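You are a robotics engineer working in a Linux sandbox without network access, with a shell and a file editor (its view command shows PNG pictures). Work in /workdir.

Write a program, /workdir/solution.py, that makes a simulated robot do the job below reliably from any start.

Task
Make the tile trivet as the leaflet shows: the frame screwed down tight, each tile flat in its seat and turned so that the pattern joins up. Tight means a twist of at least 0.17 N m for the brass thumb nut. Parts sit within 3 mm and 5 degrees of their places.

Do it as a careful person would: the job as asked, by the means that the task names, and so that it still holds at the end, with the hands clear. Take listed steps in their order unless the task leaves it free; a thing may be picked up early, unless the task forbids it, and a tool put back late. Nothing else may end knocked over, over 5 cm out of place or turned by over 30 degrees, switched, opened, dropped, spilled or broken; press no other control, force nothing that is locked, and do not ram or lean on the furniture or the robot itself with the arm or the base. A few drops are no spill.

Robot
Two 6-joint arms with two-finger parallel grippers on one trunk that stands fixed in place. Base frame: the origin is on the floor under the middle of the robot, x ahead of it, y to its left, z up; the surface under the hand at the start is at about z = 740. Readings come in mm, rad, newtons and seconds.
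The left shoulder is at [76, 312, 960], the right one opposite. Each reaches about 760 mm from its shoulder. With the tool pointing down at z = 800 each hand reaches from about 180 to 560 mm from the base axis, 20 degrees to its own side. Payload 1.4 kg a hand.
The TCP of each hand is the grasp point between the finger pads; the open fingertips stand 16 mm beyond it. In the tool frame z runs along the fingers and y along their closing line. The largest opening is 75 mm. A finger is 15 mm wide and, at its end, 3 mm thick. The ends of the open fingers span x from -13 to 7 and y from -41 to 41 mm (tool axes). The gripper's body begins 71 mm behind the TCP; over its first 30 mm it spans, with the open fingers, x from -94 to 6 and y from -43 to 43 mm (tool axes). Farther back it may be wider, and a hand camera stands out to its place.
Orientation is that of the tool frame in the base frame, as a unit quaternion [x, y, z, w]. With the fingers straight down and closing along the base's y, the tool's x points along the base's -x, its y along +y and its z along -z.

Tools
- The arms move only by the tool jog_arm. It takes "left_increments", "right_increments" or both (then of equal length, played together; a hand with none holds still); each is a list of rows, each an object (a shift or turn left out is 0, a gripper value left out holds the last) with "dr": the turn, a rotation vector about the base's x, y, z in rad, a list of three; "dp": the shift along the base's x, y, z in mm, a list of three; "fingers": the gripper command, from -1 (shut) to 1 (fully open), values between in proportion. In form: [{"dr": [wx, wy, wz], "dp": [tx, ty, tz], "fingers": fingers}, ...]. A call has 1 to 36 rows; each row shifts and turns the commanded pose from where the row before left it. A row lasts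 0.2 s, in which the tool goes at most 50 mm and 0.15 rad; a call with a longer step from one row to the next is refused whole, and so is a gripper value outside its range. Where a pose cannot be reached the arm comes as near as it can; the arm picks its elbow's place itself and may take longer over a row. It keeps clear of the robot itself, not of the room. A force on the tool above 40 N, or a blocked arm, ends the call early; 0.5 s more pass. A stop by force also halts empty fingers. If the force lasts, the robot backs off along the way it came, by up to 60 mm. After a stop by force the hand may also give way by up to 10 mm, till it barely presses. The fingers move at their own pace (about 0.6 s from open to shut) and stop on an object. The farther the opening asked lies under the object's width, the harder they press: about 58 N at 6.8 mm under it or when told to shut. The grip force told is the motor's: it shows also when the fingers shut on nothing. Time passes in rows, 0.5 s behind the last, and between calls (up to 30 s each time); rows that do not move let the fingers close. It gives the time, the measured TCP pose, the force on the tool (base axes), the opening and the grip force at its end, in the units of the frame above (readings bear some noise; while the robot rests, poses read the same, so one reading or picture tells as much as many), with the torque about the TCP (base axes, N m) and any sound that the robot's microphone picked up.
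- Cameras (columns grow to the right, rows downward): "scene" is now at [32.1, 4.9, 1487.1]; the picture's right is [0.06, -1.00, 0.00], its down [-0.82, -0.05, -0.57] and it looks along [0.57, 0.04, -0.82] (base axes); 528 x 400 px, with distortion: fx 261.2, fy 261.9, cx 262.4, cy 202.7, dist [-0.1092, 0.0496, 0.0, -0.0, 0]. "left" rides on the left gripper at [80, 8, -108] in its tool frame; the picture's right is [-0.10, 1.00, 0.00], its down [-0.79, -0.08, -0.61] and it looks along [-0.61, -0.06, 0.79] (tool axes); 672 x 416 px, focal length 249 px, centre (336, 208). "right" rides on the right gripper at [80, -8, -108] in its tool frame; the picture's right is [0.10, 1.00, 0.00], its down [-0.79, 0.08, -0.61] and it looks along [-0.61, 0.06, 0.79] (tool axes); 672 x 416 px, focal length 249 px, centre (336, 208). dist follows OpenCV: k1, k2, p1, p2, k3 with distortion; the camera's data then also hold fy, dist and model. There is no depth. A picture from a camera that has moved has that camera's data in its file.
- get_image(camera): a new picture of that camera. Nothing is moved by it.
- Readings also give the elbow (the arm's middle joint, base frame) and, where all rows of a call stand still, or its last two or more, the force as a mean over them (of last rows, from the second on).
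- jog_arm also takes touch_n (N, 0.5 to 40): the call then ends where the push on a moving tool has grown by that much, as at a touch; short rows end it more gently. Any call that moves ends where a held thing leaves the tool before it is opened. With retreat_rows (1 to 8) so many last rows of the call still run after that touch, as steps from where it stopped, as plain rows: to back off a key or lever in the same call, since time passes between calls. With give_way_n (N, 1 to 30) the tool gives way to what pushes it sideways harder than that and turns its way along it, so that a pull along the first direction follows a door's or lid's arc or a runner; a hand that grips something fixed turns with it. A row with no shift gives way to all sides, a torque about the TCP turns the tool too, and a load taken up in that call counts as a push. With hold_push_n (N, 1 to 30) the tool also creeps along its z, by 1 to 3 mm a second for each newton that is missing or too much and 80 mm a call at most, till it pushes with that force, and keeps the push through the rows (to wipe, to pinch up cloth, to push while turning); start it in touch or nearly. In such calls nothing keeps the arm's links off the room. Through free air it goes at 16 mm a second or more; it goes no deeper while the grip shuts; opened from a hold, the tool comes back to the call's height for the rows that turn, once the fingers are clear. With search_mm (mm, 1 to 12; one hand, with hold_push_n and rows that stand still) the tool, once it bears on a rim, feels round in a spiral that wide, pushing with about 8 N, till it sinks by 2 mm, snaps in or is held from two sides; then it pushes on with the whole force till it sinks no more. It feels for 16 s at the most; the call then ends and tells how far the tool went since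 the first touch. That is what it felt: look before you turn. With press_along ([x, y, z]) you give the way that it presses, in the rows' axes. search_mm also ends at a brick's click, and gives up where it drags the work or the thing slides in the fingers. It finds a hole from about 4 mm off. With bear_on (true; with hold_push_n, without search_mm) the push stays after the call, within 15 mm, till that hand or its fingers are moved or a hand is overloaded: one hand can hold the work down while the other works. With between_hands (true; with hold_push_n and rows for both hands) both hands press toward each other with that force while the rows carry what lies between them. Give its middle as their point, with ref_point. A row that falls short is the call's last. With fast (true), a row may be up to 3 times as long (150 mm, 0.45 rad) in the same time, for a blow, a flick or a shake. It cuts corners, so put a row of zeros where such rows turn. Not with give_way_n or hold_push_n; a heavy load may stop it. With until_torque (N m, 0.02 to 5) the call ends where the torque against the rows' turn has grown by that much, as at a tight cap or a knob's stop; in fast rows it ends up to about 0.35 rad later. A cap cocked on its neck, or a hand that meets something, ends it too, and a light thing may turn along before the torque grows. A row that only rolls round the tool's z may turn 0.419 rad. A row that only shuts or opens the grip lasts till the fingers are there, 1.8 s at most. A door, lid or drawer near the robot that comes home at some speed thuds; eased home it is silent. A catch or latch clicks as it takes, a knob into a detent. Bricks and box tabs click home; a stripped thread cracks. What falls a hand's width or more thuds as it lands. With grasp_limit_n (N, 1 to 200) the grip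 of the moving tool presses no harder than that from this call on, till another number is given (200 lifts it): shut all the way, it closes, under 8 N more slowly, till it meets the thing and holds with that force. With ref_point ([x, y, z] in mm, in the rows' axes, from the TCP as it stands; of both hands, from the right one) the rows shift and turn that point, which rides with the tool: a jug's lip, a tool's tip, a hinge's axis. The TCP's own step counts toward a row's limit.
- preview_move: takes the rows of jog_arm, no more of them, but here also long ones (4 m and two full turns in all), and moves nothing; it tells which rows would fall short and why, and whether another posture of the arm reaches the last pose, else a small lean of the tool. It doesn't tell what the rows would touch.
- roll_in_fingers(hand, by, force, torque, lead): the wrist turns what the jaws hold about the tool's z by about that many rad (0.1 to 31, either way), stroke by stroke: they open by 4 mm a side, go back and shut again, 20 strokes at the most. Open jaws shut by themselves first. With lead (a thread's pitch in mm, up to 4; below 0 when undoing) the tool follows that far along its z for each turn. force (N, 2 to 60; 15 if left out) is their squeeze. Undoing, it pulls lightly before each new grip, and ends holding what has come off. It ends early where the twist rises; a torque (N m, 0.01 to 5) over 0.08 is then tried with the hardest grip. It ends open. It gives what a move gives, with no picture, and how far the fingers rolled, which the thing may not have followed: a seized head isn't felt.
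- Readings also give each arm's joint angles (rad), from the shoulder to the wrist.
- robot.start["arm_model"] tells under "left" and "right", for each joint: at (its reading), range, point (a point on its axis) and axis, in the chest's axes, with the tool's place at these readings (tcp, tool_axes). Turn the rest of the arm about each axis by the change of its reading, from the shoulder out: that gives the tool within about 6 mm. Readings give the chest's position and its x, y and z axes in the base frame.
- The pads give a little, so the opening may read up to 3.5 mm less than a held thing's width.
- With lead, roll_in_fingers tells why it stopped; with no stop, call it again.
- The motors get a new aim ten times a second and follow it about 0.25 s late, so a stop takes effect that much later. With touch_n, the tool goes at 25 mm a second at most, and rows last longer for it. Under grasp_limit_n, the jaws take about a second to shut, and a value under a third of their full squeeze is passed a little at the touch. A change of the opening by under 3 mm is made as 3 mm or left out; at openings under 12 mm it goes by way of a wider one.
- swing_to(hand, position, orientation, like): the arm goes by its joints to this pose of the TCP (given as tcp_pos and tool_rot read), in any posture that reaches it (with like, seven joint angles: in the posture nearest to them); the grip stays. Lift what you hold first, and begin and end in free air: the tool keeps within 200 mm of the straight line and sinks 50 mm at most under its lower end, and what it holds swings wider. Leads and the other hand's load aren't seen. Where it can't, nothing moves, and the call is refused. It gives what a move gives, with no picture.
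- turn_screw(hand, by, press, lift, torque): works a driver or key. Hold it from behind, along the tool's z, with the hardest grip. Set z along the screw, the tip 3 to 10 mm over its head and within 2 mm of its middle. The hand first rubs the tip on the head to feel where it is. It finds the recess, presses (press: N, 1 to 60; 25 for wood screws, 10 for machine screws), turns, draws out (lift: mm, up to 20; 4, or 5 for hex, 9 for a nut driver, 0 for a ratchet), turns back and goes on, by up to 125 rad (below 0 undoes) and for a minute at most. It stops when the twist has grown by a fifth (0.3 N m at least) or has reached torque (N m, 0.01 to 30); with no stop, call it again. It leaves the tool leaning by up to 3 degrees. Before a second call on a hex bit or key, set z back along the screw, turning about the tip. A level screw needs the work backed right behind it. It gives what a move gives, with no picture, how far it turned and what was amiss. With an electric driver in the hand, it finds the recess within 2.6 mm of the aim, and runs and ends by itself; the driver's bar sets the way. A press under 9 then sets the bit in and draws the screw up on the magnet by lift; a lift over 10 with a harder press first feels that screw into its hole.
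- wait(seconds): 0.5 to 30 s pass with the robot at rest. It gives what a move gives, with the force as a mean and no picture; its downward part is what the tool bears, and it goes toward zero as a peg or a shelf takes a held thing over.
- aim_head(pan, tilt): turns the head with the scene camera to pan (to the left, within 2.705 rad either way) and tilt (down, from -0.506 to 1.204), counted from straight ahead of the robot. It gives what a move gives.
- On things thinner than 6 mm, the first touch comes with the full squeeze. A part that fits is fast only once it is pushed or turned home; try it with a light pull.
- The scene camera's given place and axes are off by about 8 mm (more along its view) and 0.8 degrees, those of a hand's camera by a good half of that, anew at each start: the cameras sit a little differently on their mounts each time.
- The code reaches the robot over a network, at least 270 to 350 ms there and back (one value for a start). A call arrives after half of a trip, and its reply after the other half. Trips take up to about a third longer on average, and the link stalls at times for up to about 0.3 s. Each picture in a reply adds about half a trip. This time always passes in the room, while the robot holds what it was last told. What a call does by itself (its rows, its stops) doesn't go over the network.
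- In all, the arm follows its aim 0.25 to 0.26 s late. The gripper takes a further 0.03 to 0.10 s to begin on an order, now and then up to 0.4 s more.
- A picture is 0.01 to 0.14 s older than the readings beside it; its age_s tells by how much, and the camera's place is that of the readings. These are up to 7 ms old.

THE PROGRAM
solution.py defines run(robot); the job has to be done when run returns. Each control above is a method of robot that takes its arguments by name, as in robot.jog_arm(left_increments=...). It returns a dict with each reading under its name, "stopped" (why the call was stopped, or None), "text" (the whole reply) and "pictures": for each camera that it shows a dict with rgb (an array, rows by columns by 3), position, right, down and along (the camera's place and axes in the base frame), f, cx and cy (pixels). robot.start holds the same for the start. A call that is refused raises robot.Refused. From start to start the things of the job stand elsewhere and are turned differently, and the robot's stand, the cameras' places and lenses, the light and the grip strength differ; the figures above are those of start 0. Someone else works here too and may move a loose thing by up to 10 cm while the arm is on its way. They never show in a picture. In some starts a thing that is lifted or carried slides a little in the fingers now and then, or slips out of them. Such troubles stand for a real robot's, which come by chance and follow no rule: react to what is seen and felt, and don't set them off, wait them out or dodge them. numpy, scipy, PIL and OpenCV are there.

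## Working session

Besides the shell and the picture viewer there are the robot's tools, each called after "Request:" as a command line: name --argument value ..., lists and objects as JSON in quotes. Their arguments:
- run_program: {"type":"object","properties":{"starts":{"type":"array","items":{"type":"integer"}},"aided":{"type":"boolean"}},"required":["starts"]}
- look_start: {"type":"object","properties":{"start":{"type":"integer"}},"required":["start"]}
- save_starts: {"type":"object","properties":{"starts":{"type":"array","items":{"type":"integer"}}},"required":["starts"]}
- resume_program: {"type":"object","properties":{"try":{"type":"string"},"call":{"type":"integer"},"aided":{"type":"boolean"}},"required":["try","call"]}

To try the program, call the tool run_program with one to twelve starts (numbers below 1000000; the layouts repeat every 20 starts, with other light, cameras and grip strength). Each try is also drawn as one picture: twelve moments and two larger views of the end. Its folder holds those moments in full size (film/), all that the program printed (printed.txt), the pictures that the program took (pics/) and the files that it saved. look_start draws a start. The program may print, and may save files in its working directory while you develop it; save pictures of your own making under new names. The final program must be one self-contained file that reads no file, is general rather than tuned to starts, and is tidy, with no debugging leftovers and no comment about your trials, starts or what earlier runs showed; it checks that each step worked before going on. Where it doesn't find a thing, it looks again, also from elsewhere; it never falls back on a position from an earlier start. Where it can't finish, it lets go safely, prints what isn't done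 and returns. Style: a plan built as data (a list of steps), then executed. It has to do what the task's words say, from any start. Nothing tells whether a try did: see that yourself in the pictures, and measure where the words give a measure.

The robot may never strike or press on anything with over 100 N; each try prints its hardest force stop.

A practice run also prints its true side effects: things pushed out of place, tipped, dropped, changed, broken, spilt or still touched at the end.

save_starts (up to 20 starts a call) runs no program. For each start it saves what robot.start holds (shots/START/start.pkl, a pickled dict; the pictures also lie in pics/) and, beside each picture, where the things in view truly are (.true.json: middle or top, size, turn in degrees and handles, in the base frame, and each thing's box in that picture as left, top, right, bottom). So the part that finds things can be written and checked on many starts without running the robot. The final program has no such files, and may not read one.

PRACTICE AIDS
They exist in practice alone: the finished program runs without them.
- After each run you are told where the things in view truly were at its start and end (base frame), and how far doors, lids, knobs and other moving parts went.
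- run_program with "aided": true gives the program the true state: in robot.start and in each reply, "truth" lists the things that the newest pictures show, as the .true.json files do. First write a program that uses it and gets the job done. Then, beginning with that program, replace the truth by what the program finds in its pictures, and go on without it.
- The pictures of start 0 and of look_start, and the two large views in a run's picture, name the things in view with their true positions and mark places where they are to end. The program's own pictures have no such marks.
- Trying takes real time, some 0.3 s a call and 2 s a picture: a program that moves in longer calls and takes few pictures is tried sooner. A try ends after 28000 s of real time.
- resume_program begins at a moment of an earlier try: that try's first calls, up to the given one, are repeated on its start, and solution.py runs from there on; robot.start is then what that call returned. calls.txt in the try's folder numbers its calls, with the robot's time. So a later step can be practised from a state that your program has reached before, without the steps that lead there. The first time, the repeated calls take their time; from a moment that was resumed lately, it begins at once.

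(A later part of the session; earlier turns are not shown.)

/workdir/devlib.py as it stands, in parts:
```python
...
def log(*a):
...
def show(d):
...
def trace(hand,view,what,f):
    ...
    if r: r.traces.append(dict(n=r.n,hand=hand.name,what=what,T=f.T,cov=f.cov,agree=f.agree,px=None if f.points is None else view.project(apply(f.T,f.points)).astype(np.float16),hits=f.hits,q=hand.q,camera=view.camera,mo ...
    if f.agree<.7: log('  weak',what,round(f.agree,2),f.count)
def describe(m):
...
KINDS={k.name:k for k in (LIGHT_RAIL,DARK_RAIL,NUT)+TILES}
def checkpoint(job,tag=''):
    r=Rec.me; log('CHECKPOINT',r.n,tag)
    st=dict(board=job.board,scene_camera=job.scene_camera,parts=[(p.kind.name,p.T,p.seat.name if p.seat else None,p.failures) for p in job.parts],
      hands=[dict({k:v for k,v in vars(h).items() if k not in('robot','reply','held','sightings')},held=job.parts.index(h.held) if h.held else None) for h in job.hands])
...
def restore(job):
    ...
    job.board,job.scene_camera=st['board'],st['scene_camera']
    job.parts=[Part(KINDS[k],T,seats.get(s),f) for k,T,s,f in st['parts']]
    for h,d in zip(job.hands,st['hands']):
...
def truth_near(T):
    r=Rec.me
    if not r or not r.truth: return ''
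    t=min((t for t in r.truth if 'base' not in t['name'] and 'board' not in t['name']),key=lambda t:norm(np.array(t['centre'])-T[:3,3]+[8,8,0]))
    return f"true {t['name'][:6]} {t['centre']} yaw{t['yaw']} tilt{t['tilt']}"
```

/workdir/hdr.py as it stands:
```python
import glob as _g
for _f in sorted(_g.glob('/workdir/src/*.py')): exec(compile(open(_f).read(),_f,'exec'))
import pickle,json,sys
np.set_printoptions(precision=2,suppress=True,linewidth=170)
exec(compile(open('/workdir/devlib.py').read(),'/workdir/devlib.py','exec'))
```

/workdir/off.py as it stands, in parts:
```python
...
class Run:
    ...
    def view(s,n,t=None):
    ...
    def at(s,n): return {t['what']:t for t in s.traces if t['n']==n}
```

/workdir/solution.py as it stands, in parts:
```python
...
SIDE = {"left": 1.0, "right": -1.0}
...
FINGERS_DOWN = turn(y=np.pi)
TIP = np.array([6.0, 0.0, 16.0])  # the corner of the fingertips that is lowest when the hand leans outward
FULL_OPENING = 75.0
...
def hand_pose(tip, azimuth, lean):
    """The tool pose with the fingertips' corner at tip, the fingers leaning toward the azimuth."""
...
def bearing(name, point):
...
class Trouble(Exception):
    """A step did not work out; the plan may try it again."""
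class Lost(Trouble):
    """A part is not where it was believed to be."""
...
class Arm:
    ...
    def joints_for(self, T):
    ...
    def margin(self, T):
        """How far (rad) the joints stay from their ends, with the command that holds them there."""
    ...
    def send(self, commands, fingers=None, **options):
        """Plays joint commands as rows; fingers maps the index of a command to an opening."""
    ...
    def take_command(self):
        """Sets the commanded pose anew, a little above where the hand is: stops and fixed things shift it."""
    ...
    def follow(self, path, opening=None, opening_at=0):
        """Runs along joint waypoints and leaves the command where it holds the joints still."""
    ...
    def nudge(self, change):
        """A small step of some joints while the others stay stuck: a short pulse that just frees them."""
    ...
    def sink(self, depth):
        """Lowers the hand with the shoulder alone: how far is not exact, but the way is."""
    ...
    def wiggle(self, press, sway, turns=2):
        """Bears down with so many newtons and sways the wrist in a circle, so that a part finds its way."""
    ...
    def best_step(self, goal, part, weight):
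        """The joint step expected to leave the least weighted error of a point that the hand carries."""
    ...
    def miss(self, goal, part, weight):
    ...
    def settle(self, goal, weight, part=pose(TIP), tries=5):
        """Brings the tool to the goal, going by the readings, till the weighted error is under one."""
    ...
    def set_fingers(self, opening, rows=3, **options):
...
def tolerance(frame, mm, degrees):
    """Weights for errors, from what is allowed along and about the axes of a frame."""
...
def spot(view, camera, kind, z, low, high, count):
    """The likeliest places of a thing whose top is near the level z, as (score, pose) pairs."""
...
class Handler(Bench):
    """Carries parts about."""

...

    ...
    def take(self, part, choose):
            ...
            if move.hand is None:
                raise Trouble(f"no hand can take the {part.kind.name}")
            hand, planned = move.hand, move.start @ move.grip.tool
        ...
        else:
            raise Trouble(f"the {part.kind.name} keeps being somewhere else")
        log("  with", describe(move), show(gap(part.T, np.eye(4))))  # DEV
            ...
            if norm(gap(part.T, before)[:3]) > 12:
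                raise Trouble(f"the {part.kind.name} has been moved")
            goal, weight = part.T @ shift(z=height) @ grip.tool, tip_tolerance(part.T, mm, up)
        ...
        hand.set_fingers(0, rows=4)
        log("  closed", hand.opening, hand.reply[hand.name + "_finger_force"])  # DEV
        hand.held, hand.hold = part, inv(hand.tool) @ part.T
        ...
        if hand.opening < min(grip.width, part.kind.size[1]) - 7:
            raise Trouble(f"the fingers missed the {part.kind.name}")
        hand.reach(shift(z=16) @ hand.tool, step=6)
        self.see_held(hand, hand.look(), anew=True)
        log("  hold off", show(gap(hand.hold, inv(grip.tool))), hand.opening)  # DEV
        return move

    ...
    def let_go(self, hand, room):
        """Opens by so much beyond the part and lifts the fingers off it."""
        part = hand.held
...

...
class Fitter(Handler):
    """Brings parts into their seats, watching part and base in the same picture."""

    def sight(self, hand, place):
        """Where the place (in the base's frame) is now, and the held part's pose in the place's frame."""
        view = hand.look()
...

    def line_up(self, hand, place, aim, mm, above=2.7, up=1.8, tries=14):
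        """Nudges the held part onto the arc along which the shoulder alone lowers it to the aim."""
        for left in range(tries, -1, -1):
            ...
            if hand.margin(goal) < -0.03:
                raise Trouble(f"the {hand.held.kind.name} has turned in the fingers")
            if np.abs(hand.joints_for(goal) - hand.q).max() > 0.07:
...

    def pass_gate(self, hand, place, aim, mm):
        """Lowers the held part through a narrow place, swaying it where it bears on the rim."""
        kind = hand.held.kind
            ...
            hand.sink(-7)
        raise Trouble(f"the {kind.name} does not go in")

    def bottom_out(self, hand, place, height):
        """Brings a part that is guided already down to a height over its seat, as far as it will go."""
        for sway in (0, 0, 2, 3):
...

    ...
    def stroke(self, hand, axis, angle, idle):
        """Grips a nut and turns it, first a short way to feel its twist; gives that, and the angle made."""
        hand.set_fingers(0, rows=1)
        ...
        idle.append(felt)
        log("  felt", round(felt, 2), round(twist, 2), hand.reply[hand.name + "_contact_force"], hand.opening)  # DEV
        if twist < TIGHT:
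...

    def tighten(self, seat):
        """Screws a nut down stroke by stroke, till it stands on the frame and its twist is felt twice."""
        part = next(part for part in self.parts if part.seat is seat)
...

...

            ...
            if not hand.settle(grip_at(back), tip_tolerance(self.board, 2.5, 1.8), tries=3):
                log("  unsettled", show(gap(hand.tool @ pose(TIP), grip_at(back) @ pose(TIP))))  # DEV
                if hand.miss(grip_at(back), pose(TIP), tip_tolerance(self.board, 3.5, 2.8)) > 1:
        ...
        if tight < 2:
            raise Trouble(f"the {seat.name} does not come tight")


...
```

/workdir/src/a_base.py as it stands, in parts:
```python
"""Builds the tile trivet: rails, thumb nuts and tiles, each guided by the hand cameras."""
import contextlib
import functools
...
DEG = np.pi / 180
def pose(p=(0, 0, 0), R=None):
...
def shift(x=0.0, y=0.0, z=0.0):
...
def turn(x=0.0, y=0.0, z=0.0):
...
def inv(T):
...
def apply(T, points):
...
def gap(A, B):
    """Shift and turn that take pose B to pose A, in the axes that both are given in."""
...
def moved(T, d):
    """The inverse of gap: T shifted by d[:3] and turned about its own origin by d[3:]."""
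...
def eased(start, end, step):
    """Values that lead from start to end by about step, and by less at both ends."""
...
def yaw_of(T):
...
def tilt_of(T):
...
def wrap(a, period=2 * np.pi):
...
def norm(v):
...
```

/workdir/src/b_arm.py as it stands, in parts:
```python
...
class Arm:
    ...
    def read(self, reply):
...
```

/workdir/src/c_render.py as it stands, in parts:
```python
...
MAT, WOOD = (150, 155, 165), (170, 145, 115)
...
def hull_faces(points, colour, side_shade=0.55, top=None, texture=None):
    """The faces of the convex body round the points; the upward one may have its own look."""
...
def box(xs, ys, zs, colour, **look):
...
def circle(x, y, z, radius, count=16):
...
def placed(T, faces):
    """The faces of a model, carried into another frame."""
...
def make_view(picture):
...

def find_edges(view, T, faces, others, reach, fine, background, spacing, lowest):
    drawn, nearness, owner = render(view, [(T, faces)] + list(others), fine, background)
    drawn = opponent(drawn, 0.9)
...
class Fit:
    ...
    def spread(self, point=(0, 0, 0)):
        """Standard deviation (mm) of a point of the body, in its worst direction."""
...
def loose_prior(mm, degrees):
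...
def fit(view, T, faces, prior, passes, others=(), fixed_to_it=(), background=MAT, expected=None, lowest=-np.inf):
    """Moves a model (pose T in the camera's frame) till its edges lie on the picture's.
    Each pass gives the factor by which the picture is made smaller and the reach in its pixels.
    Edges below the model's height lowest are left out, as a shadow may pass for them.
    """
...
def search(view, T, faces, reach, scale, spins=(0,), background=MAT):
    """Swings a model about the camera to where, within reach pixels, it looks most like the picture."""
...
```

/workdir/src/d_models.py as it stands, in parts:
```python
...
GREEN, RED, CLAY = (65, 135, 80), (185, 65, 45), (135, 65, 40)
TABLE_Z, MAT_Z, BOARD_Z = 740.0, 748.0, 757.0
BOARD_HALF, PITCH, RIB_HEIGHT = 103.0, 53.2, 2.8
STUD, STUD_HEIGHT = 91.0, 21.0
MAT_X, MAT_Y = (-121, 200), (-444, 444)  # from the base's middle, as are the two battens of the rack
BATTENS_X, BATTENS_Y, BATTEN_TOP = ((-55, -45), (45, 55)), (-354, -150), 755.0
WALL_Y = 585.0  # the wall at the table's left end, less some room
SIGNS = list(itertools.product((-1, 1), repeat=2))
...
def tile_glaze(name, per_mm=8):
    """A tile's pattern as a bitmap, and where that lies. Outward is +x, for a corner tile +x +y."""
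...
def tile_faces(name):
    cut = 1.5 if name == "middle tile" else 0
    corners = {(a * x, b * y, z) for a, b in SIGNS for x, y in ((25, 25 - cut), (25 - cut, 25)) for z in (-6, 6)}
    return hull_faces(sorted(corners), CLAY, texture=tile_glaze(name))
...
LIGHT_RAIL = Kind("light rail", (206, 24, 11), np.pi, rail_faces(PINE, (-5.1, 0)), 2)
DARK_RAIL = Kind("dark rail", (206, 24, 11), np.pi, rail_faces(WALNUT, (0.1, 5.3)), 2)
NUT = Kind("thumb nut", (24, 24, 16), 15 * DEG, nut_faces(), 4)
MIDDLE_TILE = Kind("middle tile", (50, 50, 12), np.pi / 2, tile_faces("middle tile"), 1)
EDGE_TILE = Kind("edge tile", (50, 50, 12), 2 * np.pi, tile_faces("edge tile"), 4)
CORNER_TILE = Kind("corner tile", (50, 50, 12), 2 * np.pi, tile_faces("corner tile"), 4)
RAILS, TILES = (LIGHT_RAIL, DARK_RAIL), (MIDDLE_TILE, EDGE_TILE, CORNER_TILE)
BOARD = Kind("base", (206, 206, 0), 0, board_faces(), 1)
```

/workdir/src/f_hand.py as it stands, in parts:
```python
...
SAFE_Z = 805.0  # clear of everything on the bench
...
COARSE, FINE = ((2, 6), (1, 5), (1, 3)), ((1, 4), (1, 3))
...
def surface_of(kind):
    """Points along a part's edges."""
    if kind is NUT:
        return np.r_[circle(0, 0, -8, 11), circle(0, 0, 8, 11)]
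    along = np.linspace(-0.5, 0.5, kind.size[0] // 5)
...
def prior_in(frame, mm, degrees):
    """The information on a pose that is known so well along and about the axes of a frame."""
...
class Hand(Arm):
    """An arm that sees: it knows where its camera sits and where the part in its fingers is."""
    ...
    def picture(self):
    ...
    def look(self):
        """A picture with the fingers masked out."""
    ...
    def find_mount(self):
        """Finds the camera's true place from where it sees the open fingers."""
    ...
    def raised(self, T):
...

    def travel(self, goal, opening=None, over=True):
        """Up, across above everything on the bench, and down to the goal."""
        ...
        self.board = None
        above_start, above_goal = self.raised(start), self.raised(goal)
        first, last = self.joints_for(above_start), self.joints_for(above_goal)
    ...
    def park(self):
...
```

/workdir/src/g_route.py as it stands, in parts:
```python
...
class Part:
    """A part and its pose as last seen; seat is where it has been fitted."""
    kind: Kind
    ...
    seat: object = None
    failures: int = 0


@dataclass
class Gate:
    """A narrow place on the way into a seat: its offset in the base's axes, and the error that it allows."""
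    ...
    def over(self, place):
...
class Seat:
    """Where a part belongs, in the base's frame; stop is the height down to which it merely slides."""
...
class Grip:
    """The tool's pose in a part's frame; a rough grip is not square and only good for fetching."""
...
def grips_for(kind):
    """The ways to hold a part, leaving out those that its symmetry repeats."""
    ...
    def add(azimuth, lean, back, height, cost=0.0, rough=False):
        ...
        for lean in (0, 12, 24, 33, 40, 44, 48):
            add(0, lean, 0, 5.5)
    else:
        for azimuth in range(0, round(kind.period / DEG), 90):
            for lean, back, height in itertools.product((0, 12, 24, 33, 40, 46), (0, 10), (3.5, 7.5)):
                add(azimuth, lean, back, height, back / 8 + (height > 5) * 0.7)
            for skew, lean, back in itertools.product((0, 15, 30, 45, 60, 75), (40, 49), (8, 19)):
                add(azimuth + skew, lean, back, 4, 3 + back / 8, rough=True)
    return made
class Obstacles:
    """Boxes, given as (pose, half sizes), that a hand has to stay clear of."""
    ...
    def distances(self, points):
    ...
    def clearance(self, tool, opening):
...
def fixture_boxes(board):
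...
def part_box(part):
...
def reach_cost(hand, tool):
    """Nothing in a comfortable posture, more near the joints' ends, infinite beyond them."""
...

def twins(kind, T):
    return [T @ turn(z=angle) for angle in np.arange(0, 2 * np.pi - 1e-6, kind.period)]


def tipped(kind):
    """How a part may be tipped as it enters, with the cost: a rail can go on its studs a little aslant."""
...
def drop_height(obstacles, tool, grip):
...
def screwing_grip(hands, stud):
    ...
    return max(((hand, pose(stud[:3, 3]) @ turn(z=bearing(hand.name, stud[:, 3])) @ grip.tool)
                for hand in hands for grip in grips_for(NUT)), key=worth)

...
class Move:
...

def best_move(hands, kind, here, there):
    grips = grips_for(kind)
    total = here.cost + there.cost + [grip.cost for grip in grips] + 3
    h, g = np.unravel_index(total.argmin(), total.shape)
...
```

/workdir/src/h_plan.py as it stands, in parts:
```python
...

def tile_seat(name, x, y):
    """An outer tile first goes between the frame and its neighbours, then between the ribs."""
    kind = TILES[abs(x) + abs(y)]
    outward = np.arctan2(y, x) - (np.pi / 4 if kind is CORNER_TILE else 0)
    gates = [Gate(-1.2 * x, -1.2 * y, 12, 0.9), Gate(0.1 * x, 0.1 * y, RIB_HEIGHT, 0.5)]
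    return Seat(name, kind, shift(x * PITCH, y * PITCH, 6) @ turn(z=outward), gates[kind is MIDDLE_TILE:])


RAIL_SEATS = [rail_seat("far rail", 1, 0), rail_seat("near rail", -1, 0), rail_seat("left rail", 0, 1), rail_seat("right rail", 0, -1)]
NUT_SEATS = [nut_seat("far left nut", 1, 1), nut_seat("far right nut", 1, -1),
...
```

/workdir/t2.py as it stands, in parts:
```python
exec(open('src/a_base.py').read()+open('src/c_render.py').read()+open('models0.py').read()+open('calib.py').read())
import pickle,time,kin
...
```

View /workdir/v/o.png

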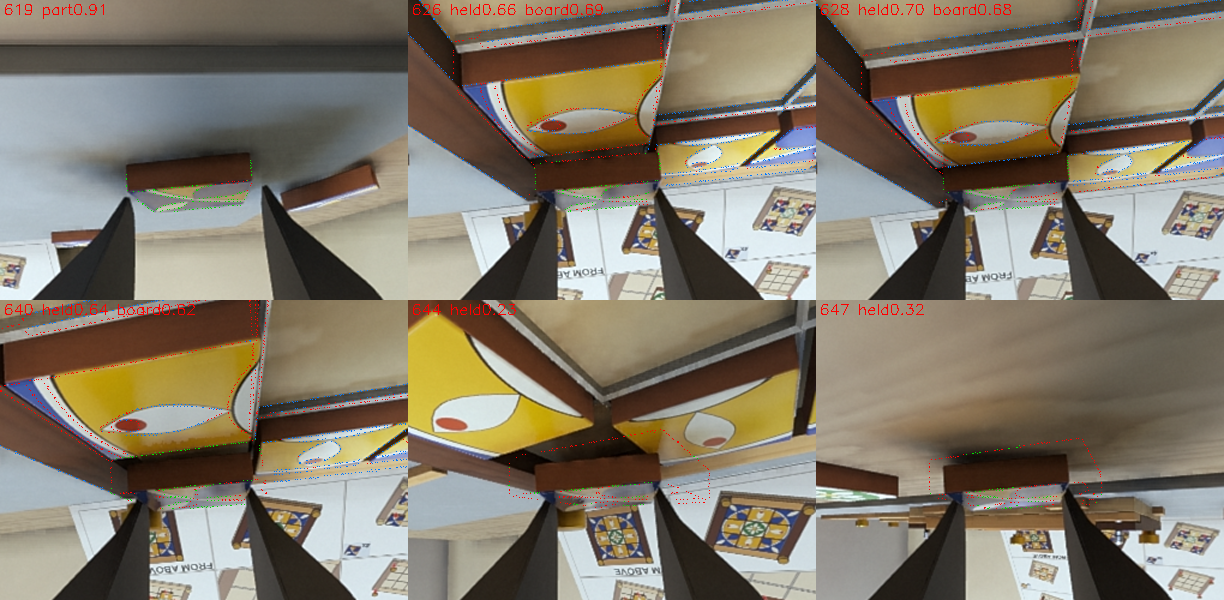

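```bash
cd /workdir; cat > t7.py <<'E'
exec(open('off.py').read())
r=Run('024_start0')
def faces(name,bot,half=25):
    cut = 1.5 if name == "middle tile" else 0
    corners = {(a * x, b * y, z) for a, b in SIGNS for x, y in ((half, half - cut), (half - cut, half)) for z in (bot, 6)}
    return hull_faces(sorted(corners), CLAY, texture=tile_glaze(name))
for n,kind in [(13,MIDDLE_TILE),(15,MIDDLE_TILE),(103,EDGE_TILE),(105,EDGE_TILE),(187,EDGE_TILE),(189,EDGE_TILE),(364,EDGE_TILE),(502,EDGE_TILE),(504,EDGE_TILE),(593,CORNER_TILE),(595,CORNER_TILE),(622,CORNER_TILE),(624,CORNER_TILE)]:
    t=r.at(n)['held']; v=r.view(n,t); out=[]
    for bot,low in ((-6,-3.5),(-6,-99),(-5.8,-99),(-5.6,-99),(-5.4,-99)):
        T=t['T']; F=faces(kind.name,bot)
        for k in range(3):
            f=fit(v,T,F,prior_in(T,[3]*3,[3]*3),FINE,background=WOOD,lowest=low); T=f.T
        H=t['mount']@T
        out.append(f'{norm(T[:3,3])-norm(t["T"][:3,3]):5.1f}({f.agree:.2f},{f.spread():.1f})')
    print(n,kind.name[:4],*out,'y',H[1,3].round(2),'y axis',(H[1,:3]/DEG).round(1))
E
python3 t7.py
```

```text
13 midd  -1.6(0.98,0.5)   0.4(0.96,0.4)  -0.2(0.97,0.4)  -0.7(0.97,0.4)  -1.1(0.97,0.4) y 0.12 y axis [-0.1 57.3  1.3]
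15 midd  -1.8(0.99,0.5)   0.1(0.97,0.5)  -0.4(0.98,0.4)  -0.9(0.99,0.4)  -1.2(0.98,0.4) y 0.1 y axis [-0.  57.3  1.3]
103 edge  -1.6(0.77,0.6)   0.3(0.82,0.5)  -0.3(0.82,0.4)  -0.8(0.81,0.4)  -1.4(0.83,0.4) y 0.04 y axis [-0.2 57.3 -0.2]
105 edge  -1.6(0.75,0.5)   0.2(0.78,0.4)  -0.4(0.80,0.4)  -0.8(0.78,0.4)  -1.2(0.79,0.4) y 0.02 y axis [-0.1 57.3 -0.2]
187 edge  -0.7(0.63,0.5)   0.0(0.69,0.4)  -0.4(0.71,0.4)  -0.9(0.71,0.4)  -1.4(0.70,0.4) y 0.26 y axis [ -0.3 -57.3   0.1]
189 edge  -0.5(0.89,0.5)   0.2(0.88,0.4)  -0.2(0.88,0.4)  -0.6(0.90,0.4)  -0.9(0.90,0.4) y 0.01 y axis [  0.3 -57.3   0.4]
364 edge  -0.8(0.61,0.5)   0.2(0.71,0.4)  -0.3(0.70,0.4)  -0.7(0.71,0.4)  -1.3(0.71,0.4) y 0.04 y axis [-0.1 57.3  0.2]
502 edge  -0.6(0.95,0.5)   0.1(0.96,0.4)  -0.2(0.96,0.4)  -0.5(0.96,0.4)  -0.9(0.96,0.4) y 0.12 y axis [ -0.  -57.3   1.2]
504 edge  -0.5(0.97,0.5)   0.1(0.96,0.4)  -0.2(0.96,0.4)  -0.6(0.97,0.4)  -0.9(0.97,0.4) y 0.05 y axis [  0.2 -57.3   1.5]
593 corn  -1.5(0.95,0.5)   0.4(0.89,0.4)  -0.3(0.96,0.4)  -0.7(0.96,0.4)  -1.2(0.96,0.4) y -0.08 y axis [ 0.1 57.3  0.3]
595 corn  -2.5(0.96,0.4)  -0.7(0.91,0.4)  -1.1(0.96,0.4)  -1.8(0.96,0.4)  -2.3(0.97,0.4) y -0.03 y axis [ 0.1 57.3  0.2]
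622 corn  -0.6(0.90,0.5)  -0.1(0.92,0.4)  -0.4(0.91,0.4)  -0.9(0.93,0.4)  -1.2(0.94,0.4) y 0.14 y axis [-57.3  -0.2   0.5]
624 corn  -0.6(0.75,0.6)   0.3(0.63,0.5)  -0.1(0.63,0.5)  -0.5(0.63,0.5)  -0.9(0.62,0.5) y 0.26 y axis [-57.3   0.3   0.5]
```

```bash
cd /workdir; cp -r src src_bak5; python3 - <<'E'
def sub(p,*pairs):
    s=open(p).read()
    for a,b in zip(pairs[::2],pairs[1::2]):
        assert s.count(a)==1,(p,a,s.count(a))
        s=s.replace(a,b)
    open(p,'w').write(s)
def between(p,a,b,new):
    s=open(p).read(); i=s.index(a); j=s.index(b,i) if b else len(s)
    open(p,'w').write(s[:i]+new+s[j:])
open('ed.py','w').write('''def sub(p,*pairs):
    p='/workdir/src/'+p; s=open(p).read()
    for a,b in zip(pairs[::2],pairs[1::2]):
        assert s.count(a)==1,(p,a,s.count(a))
        s=s.replace(a,b)
    open(p,'w').write(s)
def between(p,a,b,new):
    p='/workdir/src/'+p; s=open(p).read(); i=s.index(a); j=s.index(b,i) if b else len(s)
    open(p,'w').write(s[:i]+new+s[j:])
''')
sub('src/c_render.py',"background, spacing, lowest)\n        if edges","background, spacing, lowest if scale == 1 else -np.inf)\n        if edges",
 "Edges below the model's height lowest are left out, as a shadow may pass for them.","At full size, edges below the model's height lowest are left out: shadows pass for them too easily.")
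sub('src/d_models.py',"for z in (-6, 6)}","for z in (-5.55, 6)}")
sub('src/f_hand.py',"np.r_[circle(0, 0, -8, 11), circle(0, 0, 8, 11)]","np.r_[circle(0, 0, -8, 7.4), circle(0, 0, -3, 11), circle(0, 0, 8, 11)]")
sub('src/g_route.py','''    """A part and its pose as last seen; seat is where it has been fitted."""''','''    """A part and its pose as last seen; seat is where it has been fitted, astray that it may lie on others."""''',
"    failures: int = 0\n","    failures: int = 0\n    astray: bool = False\n",
'''            add(0, lean, 0, 5.5)
''','''            add(0, lean, 0, 5.5)
        for angle in (-37, -49, -70, -135, -156, 100, 127):  # from all round, for a nut that has fallen over
            made.append(Grip(shift(z=2.5) @ turn(y=-angle * DEG) @ FINGERS_DOWN @ shift(-1.5, 0, -11.5), kind.size[1], 1.0, True))
        for azimuth, lean in itertools.product((-90, 90), (12, 33, 44)):  # by its two ends
            tool = turn(y=np.pi / 2) @ turn(z=azimuth * DEG) @ hand_pose((lean / 7.5 - 6, 0, -5), 0, lean * DEG)
            made.append(Grip(tool, kind.size[2], 2.0, True))
''',
'''def twins(kind, T):
    return [T @ turn(z=angle) for angle in np.arange(0, 2 * np.pi - 1e-6, kind.period)]
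''','''def on_side(T):
    return abs(T[2, 2]) < 0.6


def twins(kind, T):
    """The poses in which a part looks the same; of a nut on its side only those with a level y axis."""
    return [T @ turn(z=angle) for angle in np.arange(0, 2 * np.pi - 1e-6, np.pi if on_side(T) else kind.period)]
''',
"for grip in grips_for(NUT)), key=worth)","for grip in grips_for(NUT) if not grip.rough), key=worth)",
'''def best_move(hands, kind, here, there):
    grips = grips_for(kind)
''','''def cheapest(kind, ways):
    return (ways.cost + [grip.cost for grip in grips_for(kind)]).min()


def best_move(hands, kind, here, there):
    grips = grips_for(kind)
''')
between('src/h_plan.py','def tile_seat(','RAIL_SEATS =','''def tile_seat(name, x, y):
    """An outer tile has to go between the frame and its neighbours before it gets to the ribs."""
    kind = TILES[abs(x) + abs(y)]
    outward = np.arctan2(y, x) - (np.pi / 4 if kind is CORNER_TILE else 0)
    gates = [Gate(-1.2 * x, -1.2 * y, kind.size[2], 1.0)] if x or y else []
    return Seat(name, kind, shift(x * PITCH, y * PITCH, kind.size[2] / 2) @ turn(z=outward), gates)


''')
E
cat > src/i_eyes.py <<'E'

# ---------------------------------------------------------------- keeping track of the bench

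PARTS_LOW, PARTS_HIGH = np.array([190.0, -700.0]), np.array([790.0, 680.0])  # where loose parts are looked for
MAT_FACES = box(MAT_X, MAT_Y, (TABLE_Z - BOARD_Z, MAT_Z - BOARD_Z), MAT)
LEAST_SCORE = {MIDDLE_TILE: 0.2, EDGE_TILE: 0.2, CORNER_TILE: 0.3, LIGHT_RAIL: 0.3, DARK_RAIL: 0.3, NUT: 0.2}
SIDE_REST = 82 * DEG  # the tilt of a nut that has fallen over


def apart(a, b):
    return norm(a[:2, 3] - b[:2, 3])


def overlap(a, b):
    """Whether two parts are too close to lie side by side, seen from above."""
    def spine(part):
        reach = (part.kind.size[0] - part.kind.size[1]) / 2
        return apply(part.T, np.outer(np.linspace(-reach, reach, 19), [1, 0, 0]))[:, :2]

    nearest = np.linalg.norm(spine(a)[:, None] - spine(b), axis=2).min()
    return nearest < 0.42 * (a.kind.size[1] + b.kind.size[1])


def clash(new, known):
    """Whether something that looks like a part is rather a known part, seen again or mistaken."""
    if not overlap(new, known):
        return False
    if not (new.astray or known.astray):
        return True
    if new.kind in RAILS and known.kind in RAILS:
        return abs(wrap(yaw_of(new.T) - yaw_of(known.T), np.pi)) < 8 * DEG
    if new.kind is NUT:
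        return known.kind not in RAILS
    return known.kind in TILES and apart(new.T, known.T) < 12


def best_fit(fits, enough=0.75):
    """The first of the fits that is good enough; a later one has to be clearly better to count."""
    best = None
    for found in fits:
        if best is None or found.agree > best.agree + 0.04:
            best = found
        if best.agree >= enough:
            break
    return best


class Bench:
    """What is known of the base and the parts, and the looking that keeps it up to date."""

    def __init__(self, robot):
        self.robot = robot
        self.hands = [Hand(robot, name) for name in SIDE]
        self.board, self.scene_camera = None, None
        self.parts, self.surveyed = [], False
        self.mistaken = []  # parts that a close look did not confirm

    def loose(self, kind=None):
        return [part for part in self.parts if not part.seat and kind in (None, part.kind)]

    def fitted(self, without=None):
        return [part for part in self.parts if part.seat and part is not without]

    def obstacles(self, *without):
        return Obstacles(fixture_boxes(self.board) + [part_box(part) for part in self.parts if part not in without])

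    def give_room(self, hand):
        for other in self.hands:
            if other is not hand:
                other.park()

    # ------------------------------------------------------------ from above

    def scene_view(self):
        self.give_room(None)
        return make_view(self.robot.get_image(camera="scene")["pictures"]["scene"])

    def find_board(self):
        """Finds the base from above; its known height then corrects the place of the scene camera."""
        for pan, tilt in (None, None), (0, 0.95), (0.3, 1.05), (-0.3, 1.05):
            if pan is not None:
                self.robot.aim_head(pan=pan, tilt=tilt)
            view = self.scene_view()
            score, T = spot(view, view.camera, BOARD, BOARD_Z, PARTS_LOW, PARTS_HIGH, 1)[0]
            if score > 0.4:
                break
        else:
            raise Trouble("the base is not to be seen")
        expected = inv(view.camera) @ T
        found = fit(view, expected, BOARD.faces + MAT_FACES, prior_in(expected, (9, 9, 9), (0.8, 0.8, 3)), COARSE, background=WOOD)
        log("board", score, T[:3, 3], found.agree, (view.camera @ found.T)[:3, 3])  # DEV
        seen = view.camera @ found.T
        self.board = pose((*seen[:2, 3], BOARD_Z)) @ turn(z=yaw_of(seen))
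        self.scene_camera = self.board @ inv(found.T)
        self.hands[0].parking = self.board[1, 3] + WALL_Y - 110

    def follow_board(self, view):
        """Takes note if the base has slid over the table with its mat."""
        expected = inv(view.camera) @ self.board
        faces = self.assembly() + MAT_FACES
        found = fit(view, expected, faces, prior_in(expected, (15, 15, 0.1), (0.02, 0.02, 3)), COARSE, background=WOOD)
        change = view.camera @ found.T @ inv(self.board)
        log("  board moved", show(gap(view.camera @ found.T, self.board)), round(found.agree, 2))  # DEV
        if found.agree > 0.5 and apart(change @ self.board, self.board) > 5:
            self.board = change @ self.board
            for part in self.fitted():
                part.T = change @ part.T

    def add_parts(self, view, before):
        """Adds the likeliest of the missing parts in a picture; before is what was believed of them."""
        eye = view.camera[:3, 3]
        for kind, least in LEAST_SCORE.items():
            missing = kind.count - sum(part.kind is kind for part in self.parts)
            if not missing:
                continue
            top, ranked = MAT_Z + kind.size[2] + 7 * (kind in RAILS) - 2, []
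            for score, T in spot(view, view.camera, kind, top, PARTS_LOW, PARTS_HIGH, 30):
                flat = self.lying_flat(kind, T)
                flat[:2, 3] += (T[:2, 3] - eye[:2]) * (T[2, 3] - flat[2, 3]) / (eye[2] - top)
                part = Part(kind, flat)
                former = min((old for old in before if old.kind is kind), key=lambda old: apart(old.T, flat), default=None)
                if former and apart(former.T, flat) < (150 if former.astray else 25):
                    part.failures, part.astray = former.failures, former.astray
                doubts = sum(old.kind is kind and apart(old.T, flat) < 15 for old in self.mistaken)
                if score > least and apply(inv(self.board), flat[:3, 3])[0] < MAT_X[1] + 5:
                    ranked.append((score * 0.5 ** doubts * (0.8 if any(overlap(part, other) for other in self.parts) else 1), part))
            for score, part in sorted(ranked, key=lambda pair: -pair[0]):
                if missing and not any(clash(part, other) for other in self.parts):
                    self.parts.append(part)
                    missing -= 1
                    log("  found", kind.name, round(score, 2), part.T[:3, 3], round(yaw_of(part.T) / DEG), "astray" * part.astray)  # DEV

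    def survey(self):
        """Looks over the table for the parts that are not fitted yet, and for missing ones with the hands too."""
        if self.surveyed:
            return
        view, before = self.scene_view(), self.loose()
        view.camera = self.scene_camera
        self.follow_board(view)
        self.parts = self.fitted()
        self.add_parts(view, before)
        for hand, aside in itertools.product(self.hands, (100, 400)):
            if len(self.parts) < len(SEATS):
                tip = (400, SIDE[hand.name] * aside, 900)
                self.give_room(hand)
                hand.travel(hand_pose(tip, bearing(hand.name, tip) / 2, 10 * DEG), FULL_OPENING)
                self.add_parts(hand.look(), before)
        self.surveyed = True

    # ------------------------------------------------------------ from close by

    def calibrate(self, hand):
        """Shows a hand's camera the base from several sides and learns the arm's errors from that."""
        self.give_room(hand)
        hand.find_mount()
        mount, toward = hand.mount, bearing(hand.name, self.board[:3, 3])
        for swing, lean, back in ((0, 20, 150), (0, 12, 70), (50, 22, 70), (45, 42, 60), (0, 42, 40), (-45, 42, 60), (-50, 22, 70)):
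            azimuth = toward + swing * DEG
            for away in range(back - 60, 200, 20):
                tip = apply(pose(self.board[:3, 3]) @ turn(z=toward), (-away, 0, 50 + back / 2))
                goal = hand_pose(tip + [10 * np.cos(azimuth), 10 * np.sin(azimuth), 0], azimuth, lean * DEG)
                if hand.margin(goal) > 0.12:
                    break
            hand.travel(goal)
            view = hand.look()
            guess = search(view, inv(hand.tool @ mount) @ self.board, BOARD.faces, 64, 4, np.array([-4, 0, 4]) * DEG)
            found = fit(view, guess, BOARD.faces, loose_prior(20, 4), ((4, 5), (2, 6), (2, 4)) + FINE)
            log("cal", hand.name, swing, lean, round(found.agree, 2), found.count, show(gap(hand.tool @ mount @ found.T, self.board)))  # DEV
            if found.agree > 0.7:
                hand.sightings.append((hand.q, found))
                mount = hand.calibrate(self.board)
        log("calibration", hand.calibration * np.r_[np.full(8, 1000), 1, 1, 1], show(gap(mount, hand.mount)))  # DEV
        if len(hand.sightings) < 4:
            raise Trouble(f"the {hand.name} camera does not show the base clearly")
        hand.mount = mount

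    def assembly(self, without=None):
        """The faces of the base with the rails and tiles on it."""
        parts = [part for part in self.fitted(without) if part.kind is not NUT]
        return BOARD.faces + [face for part in parts for face in placed(inv(self.board) @ part.T, part.kind.faces)]

    def board_for(self, hand):
        return self.board if hand.board is None else hand.board

    def see_board(self, hand, view, loose=(), without=None):
        """The base's pose as this hand sees it now; loose are (pose, faces) pairs that lie in front of it."""
        expected, guess = inv(view.camera) @ self.board, inv(view.camera) @ self.board_for(hand)
        faces = self.assembly(without)
        nuts = [(inv(self.board) @ part.T, NUT.faces) for part in self.fitted(without) if part.kind is NUT]

        def fitted_from(start, prior, passes):
            return fit(view, start, faces, prior, passes, loose, [(start @ T, shape) for T, shape in nuts], expected=expected, lowest=-2.5)

        found = fitted_from(guess, loose_prior(3, 0.5), COARSE)
        if found.agree < 0.55:
            log("  board again", round(found.agree, 2))  # DEV
            again = fitted_from(search(view, expected, faces, 24, 2), loose_prior(5, 1), ((4, 4),) + COARSE)
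            found = max(found, again, key=lambda f: f.agree)
        trace(hand, view, "board", found)  # DEV
        if found.agree < 0.45:
            raise Trouble("the base is not where it was")
        hand.board = view.camera @ found.T
        return hand.board

    def see_part(self, hand, view, part, T, mm, degrees, passes=COARSE, shifted=False, depth=np.inf, shadowed=False):
        """Fits a part that is expected at T, so exactly along and about its axes, and in its distance.

        Shifted, it may be some way off; shadowed, a tile's lower edges are left out.
        """
        kind, guess, board = part.kind, inv(view.camera) @ T, inv(view.camera) @ self.board_for(hand)
        others = [(board, BOARD.faces + MAT_FACES)]
        others += [(board @ inv(self.board) @ other.T, other.kind.faces) for other in self.fitted(part)]
        start = guess
        if shifted:
            spins = (0,) if kind is NUT else np.array([-1, 0, 1]) * (2 if kind in RAILS else 9) * DEG
            start = search(view, guess, kind.faces, 30, 2, spins)
        ray = np.r_[guess[:3, 3], 0, 0, 0] / norm(guess[:3, 3])
        prior = prior_in(guess, mm, degrees) + np.outer(ray, ray) / depth ** 2
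        return fit(view, start, kind.faces, prior, passes, others, background=WOOD, expected=guess,
                   lowest=-3.5 if shadowed and kind in TILES else -np.inf)

    def see_held(self, hand, view, anew=False):
        """Measures how the held part lies in the fingers; a small part's distance is only doubted once it has shifted."""
        part, T = hand.held, hand.tool @ hand.hold
        sway = np.array([0.1, 0.1, 0.01] if part.kind is NUT else [1, 1, 1])
        found, steady = None, False
        if not anew and part.kind not in RAILS:
            found = self.see_part(hand, view, part, T, (1, 1, 1), 0.7 * sway, FINE, depth=0.02, shadowed=True)
            change = gap(view.camera @ found.T, T)
            steady = found.agree > 0.3 and norm(change[:3]) < 0.8 and norm(change[3:]) < 1.5 * DEG
        if not steady or found.agree < 0.5:
            trials = (1.5, 2, FINE, False), (4, 6, COARSE, False), (6, 10, COARSE, True)
            free = best_fit(self.see_part(hand, view, part, T, [mm] * 3, degrees * sway, passes, shifted, shadowed=not anew)
                            for mm, degrees, passes, shifted in trials)
            log("  held anew" if anew else "  held free", round(free.agree, 2), found and round(found.agree, 2), show(gap(hand.mount @ free.T, hand.hold))) if found or anew else 0  # DEV
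            if not steady or free.agree > found.agree + 0.1:
                found, steady = free, False
        trace(hand, view, "held", found)  # DEV
        if not steady and (found.agree < 0.45 or abs((hand.mount @ found.T)[1, 3] - hand.hold[1, 3]) > 5):
            raise Trouble(f"the {part.kind.name} is not to be seen in the fingers")
        hand.hold = hand.mount @ found.T

    def level_under(self, points):
        """The height of the table, the mat, the rack or the trivet at these points."""
        x, y, _ = apply(inv(self.board), points).T
        level = np.where((MAT_X[0] < x) & (x < MAT_X[1]) & (MAT_Y[0] < y) & (y < MAT_Y[1]), MAT_Z, TABLE_Z)
        for low, high in BATTENS_X:
            level[(low < x) & (x < high) & (BATTENS_Y[0] < y) & (y < BATTENS_Y[1])] = BATTEN_TOP
        level[np.maximum(abs(x), abs(y)) < BOARD_HALF] = BOARD_Z
        for part in self.fitted():
            half = np.array(part.kind.size) / 2
            inside = (np.abs(apply(inv(part.T), points)[:, :2]) < half[:2]).all(1)
            level[inside] = np.maximum(level[inside], part.T[2, 3] + half[2])
        return level

    def resting(self, kind, T):
        """A loose part's pose, raised or lowered to where it touches what is under it."""
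        points = apply(T, surface_of(kind))
        return shift(z=(self.level_under(points) - points[:, 2]).max()) @ T

    def lying_flat(self, kind, T):
        """The pose of a part at about T if it lies flat."""
        flat = pose(T[:3, 3]) @ turn(z=yaw_of(T))
        if kind in RAILS:
            return self.resting(kind, flat)
        return shift(z=self.level_under(T[None, :3, 3])[0] + kind.size[2] / 2 - T[2, 3]) @ flat

    def see_lying(self, hand, view, part, T):
        """Fits a loose part near T: as it was believed to lie or flat, if that explains the picture, else any way."""
        kind, flat = part.kind, self.lying_flat(part.kind, T)
        sway = np.array([0.1, 0.1, 0.01] if kind is NUT else [1, 0.4, 1] if kind in RAILS else [1, 1, 1])

        def tried(start, ways=(False, True), level=False):
            mm, degrees = ((8, 8, 2.5), sway * (0.7, 0.7, 8)) if level else ((8, 8, 4), sway * 8)
            if on_side(start):
                mm, degrees = (3, 8, 8), (8, 1, 0.1)
            return (self.see_part(hand, view, part, start, mm, degrees, shifted=shifted) for shifted in ways)

        def toppled(azimuth, angle):
            return self.resting(kind, pose(T[:3, 3]) @ turn(z=azimuth) @ turn(y=-angle))

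        believed = toppled(np.arctan2(-T[1, 2], -T[0, 2]), SIDE_REST) if on_side(T) else T
        trials = [tried(believed)] if tilt_of(T) > 3 * DEG or part.astray else []
        found = best_fit(itertools.chain(*trials, tried(flat, level=True), tried(flat)), 0.88)
        if found.agree > 0.85 or not (part.astray or kind is NUT):
            return found
        if kind is NUT:
            odd = [toppled(azimuth, SIDE_REST) for azimuth in np.arange(16) * np.pi / 8] + [toppled(0, np.pi)]
        else:
            odd = [self.resting(kind, flat @ turn(*(np.array(way) * sway * 16 * DEG)))
                   for way in ((0, 0, 0), (1, 0, 0), (-1, 0, 0), (0, 1, 0), (0, -1, 0))]
        other = max((found for start in odd for found in tried(start, (True,))), key=lambda f: f.agree)
        log("  odd", round(found.agree, 2), round(other.agree, 2), round(tilt_of(view.camera @ other.T) / DEG))  # DEV
        return other if other.agree > found.agree + 0.08 else found

    def inspect(self, hand, part):
        """Looks at a loose part from close by, and round about if it is not there."""
        view, kind = hand.look(), part.kind
        found = self.see_lying(hand, view, part, part.T)
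        if found.agree < 0.62:
            log("  part again", round(found.agree, 2))  # DEV
            middle = part.T[:3, 3]
            others = [other for other in self.parts if other is not part and (other.kind is kind or kind is NUT)]
            for score, T in spot(view, view.camera, kind, middle[2] + kind.size[2] / 2, middle[:2] - 170, middle[:2] + 170, 5):
                if score > 0.15 and not any(clash(Part(kind, T, astray=part.astray), other) for other in others):
                    found = best_fit((found, self.see_lying(hand, view, part, T)), 1)
        trace(hand, view, "part", found)  # DEV
        if found.agree < 0.55:
            self.mistaken.append(Part(kind, part.T))
            raise Lost(f"the {kind.name} is not where it was")
        part.T = min(twins(kind, view.camera @ found.T), key=lambda T: norm(gap(T, part.T)[3:]))
E
cat > src/j_work.py <<'E'

# ---------------------------------------------------------------- picking up and putting down

HOVER = 45.0
FREE_TABLE = [(x, y) for x in (330, 290) for y in range(-420, 421, 60)]  # where parts may be set down


def tip_tolerance(mm, up):
    return tolerance(np.eye(4), (mm, mm, up), (2.5, 2.5, 2))


class Handler(Bench):
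    """Carries parts about."""

    def __init__(self, robot):
        super().__init__(robot)
        self.shunned = collections.Counter()  # added cost of (hand, grip) pairs that have failed

    def in_the_way(self, part):
        """Everything but the table and this part."""
        return Obstacles([part_box(other) for other in self.parts if other is not part] + fixture_boxes(self.board)[1:])

    def stops(self, part, around=(330, 0)):
        """The options for setting a part down on the free table, near a point and turned every way."""
        kind, others, obstacles = part.kind, self.in_the_way(part), self.obstacles(part)
        turns = [turn(z=angle) for angle in np.arange(0, kind.period - 1e-6, np.pi / 4)]
        if tilt_of(part.T) > 45 * DEG:
            turns += [turn(z=angle) @ turn(y=-tilt) for angle in np.arange(8) * np.pi / 4 for tilt in (SIDE_REST, 100 * DEG)]
        found, spots = [], 0
        for point in sorted(FREE_TABLE, key=lambda point: norm(np.subtract(point, around))):
            places = [self.resting(kind, shift(*point) @ T) for T in turns]
            points = [apply(T, surface_of(kind)) for T in places]
            places = [T for T, p in zip(places, points) if others.distances(p).min() > 28 and p[:, 0].min() > 230]
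            found += [options(self.hands, kind, T, obstacles) for T in places]
            spots += bool(places)
            if spots == 4:
                break
        return found

    def ways_to_take(self, part, obstacles=None):
        T = part.T if part.astray else self.resting(part.kind, part.T)
        ways = options(self.hands, part.kind, T, obstacles or self.obstacles(part))
        ways.cost += [[self.shunned[hand, grip] for grip in grips_for(part.kind)] for hand in self.hands]
        return ways

    def approach(self, part, choose):
        """Brings a hand over a part for the move that choose finds for it, choosing anew after a close look."""
        move = choose(part)
        for _ in range(4):
            if move.hand is None:
                raise Trouble(f"no hand can take the {part.kind.name}")
            hand, planned = move.hand, move.start @ move.grip.tool
            log("TAKE", part.kind.name, describe(move))  # DEV
            self.give_room(hand)
            hand.travel(shift(z=HOVER) @ planned, move.grip.opening)
            self.inspect(hand, part)
            move = choose(part)
            if move.hand is hand:
                change = gap(move.start @ move.grip.tool, planned)
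                if norm(change[:3]) < 30 and norm(change[3:]) < 50 * DEG:
                    return move
        raise Trouble(f"the {part.kind.name} keeps being somewhere else")

    def take(self, part, move):
        """Lowers the open fingers round a part, looking as they go, grips it and sees how it is held."""
        hand, grip, above = move.hand, move.grip, part.kind.size[2] + 2
        log("  with", describe(move), show(gap(part.T, np.eye(4))), truth_near(part.T))  # DEV
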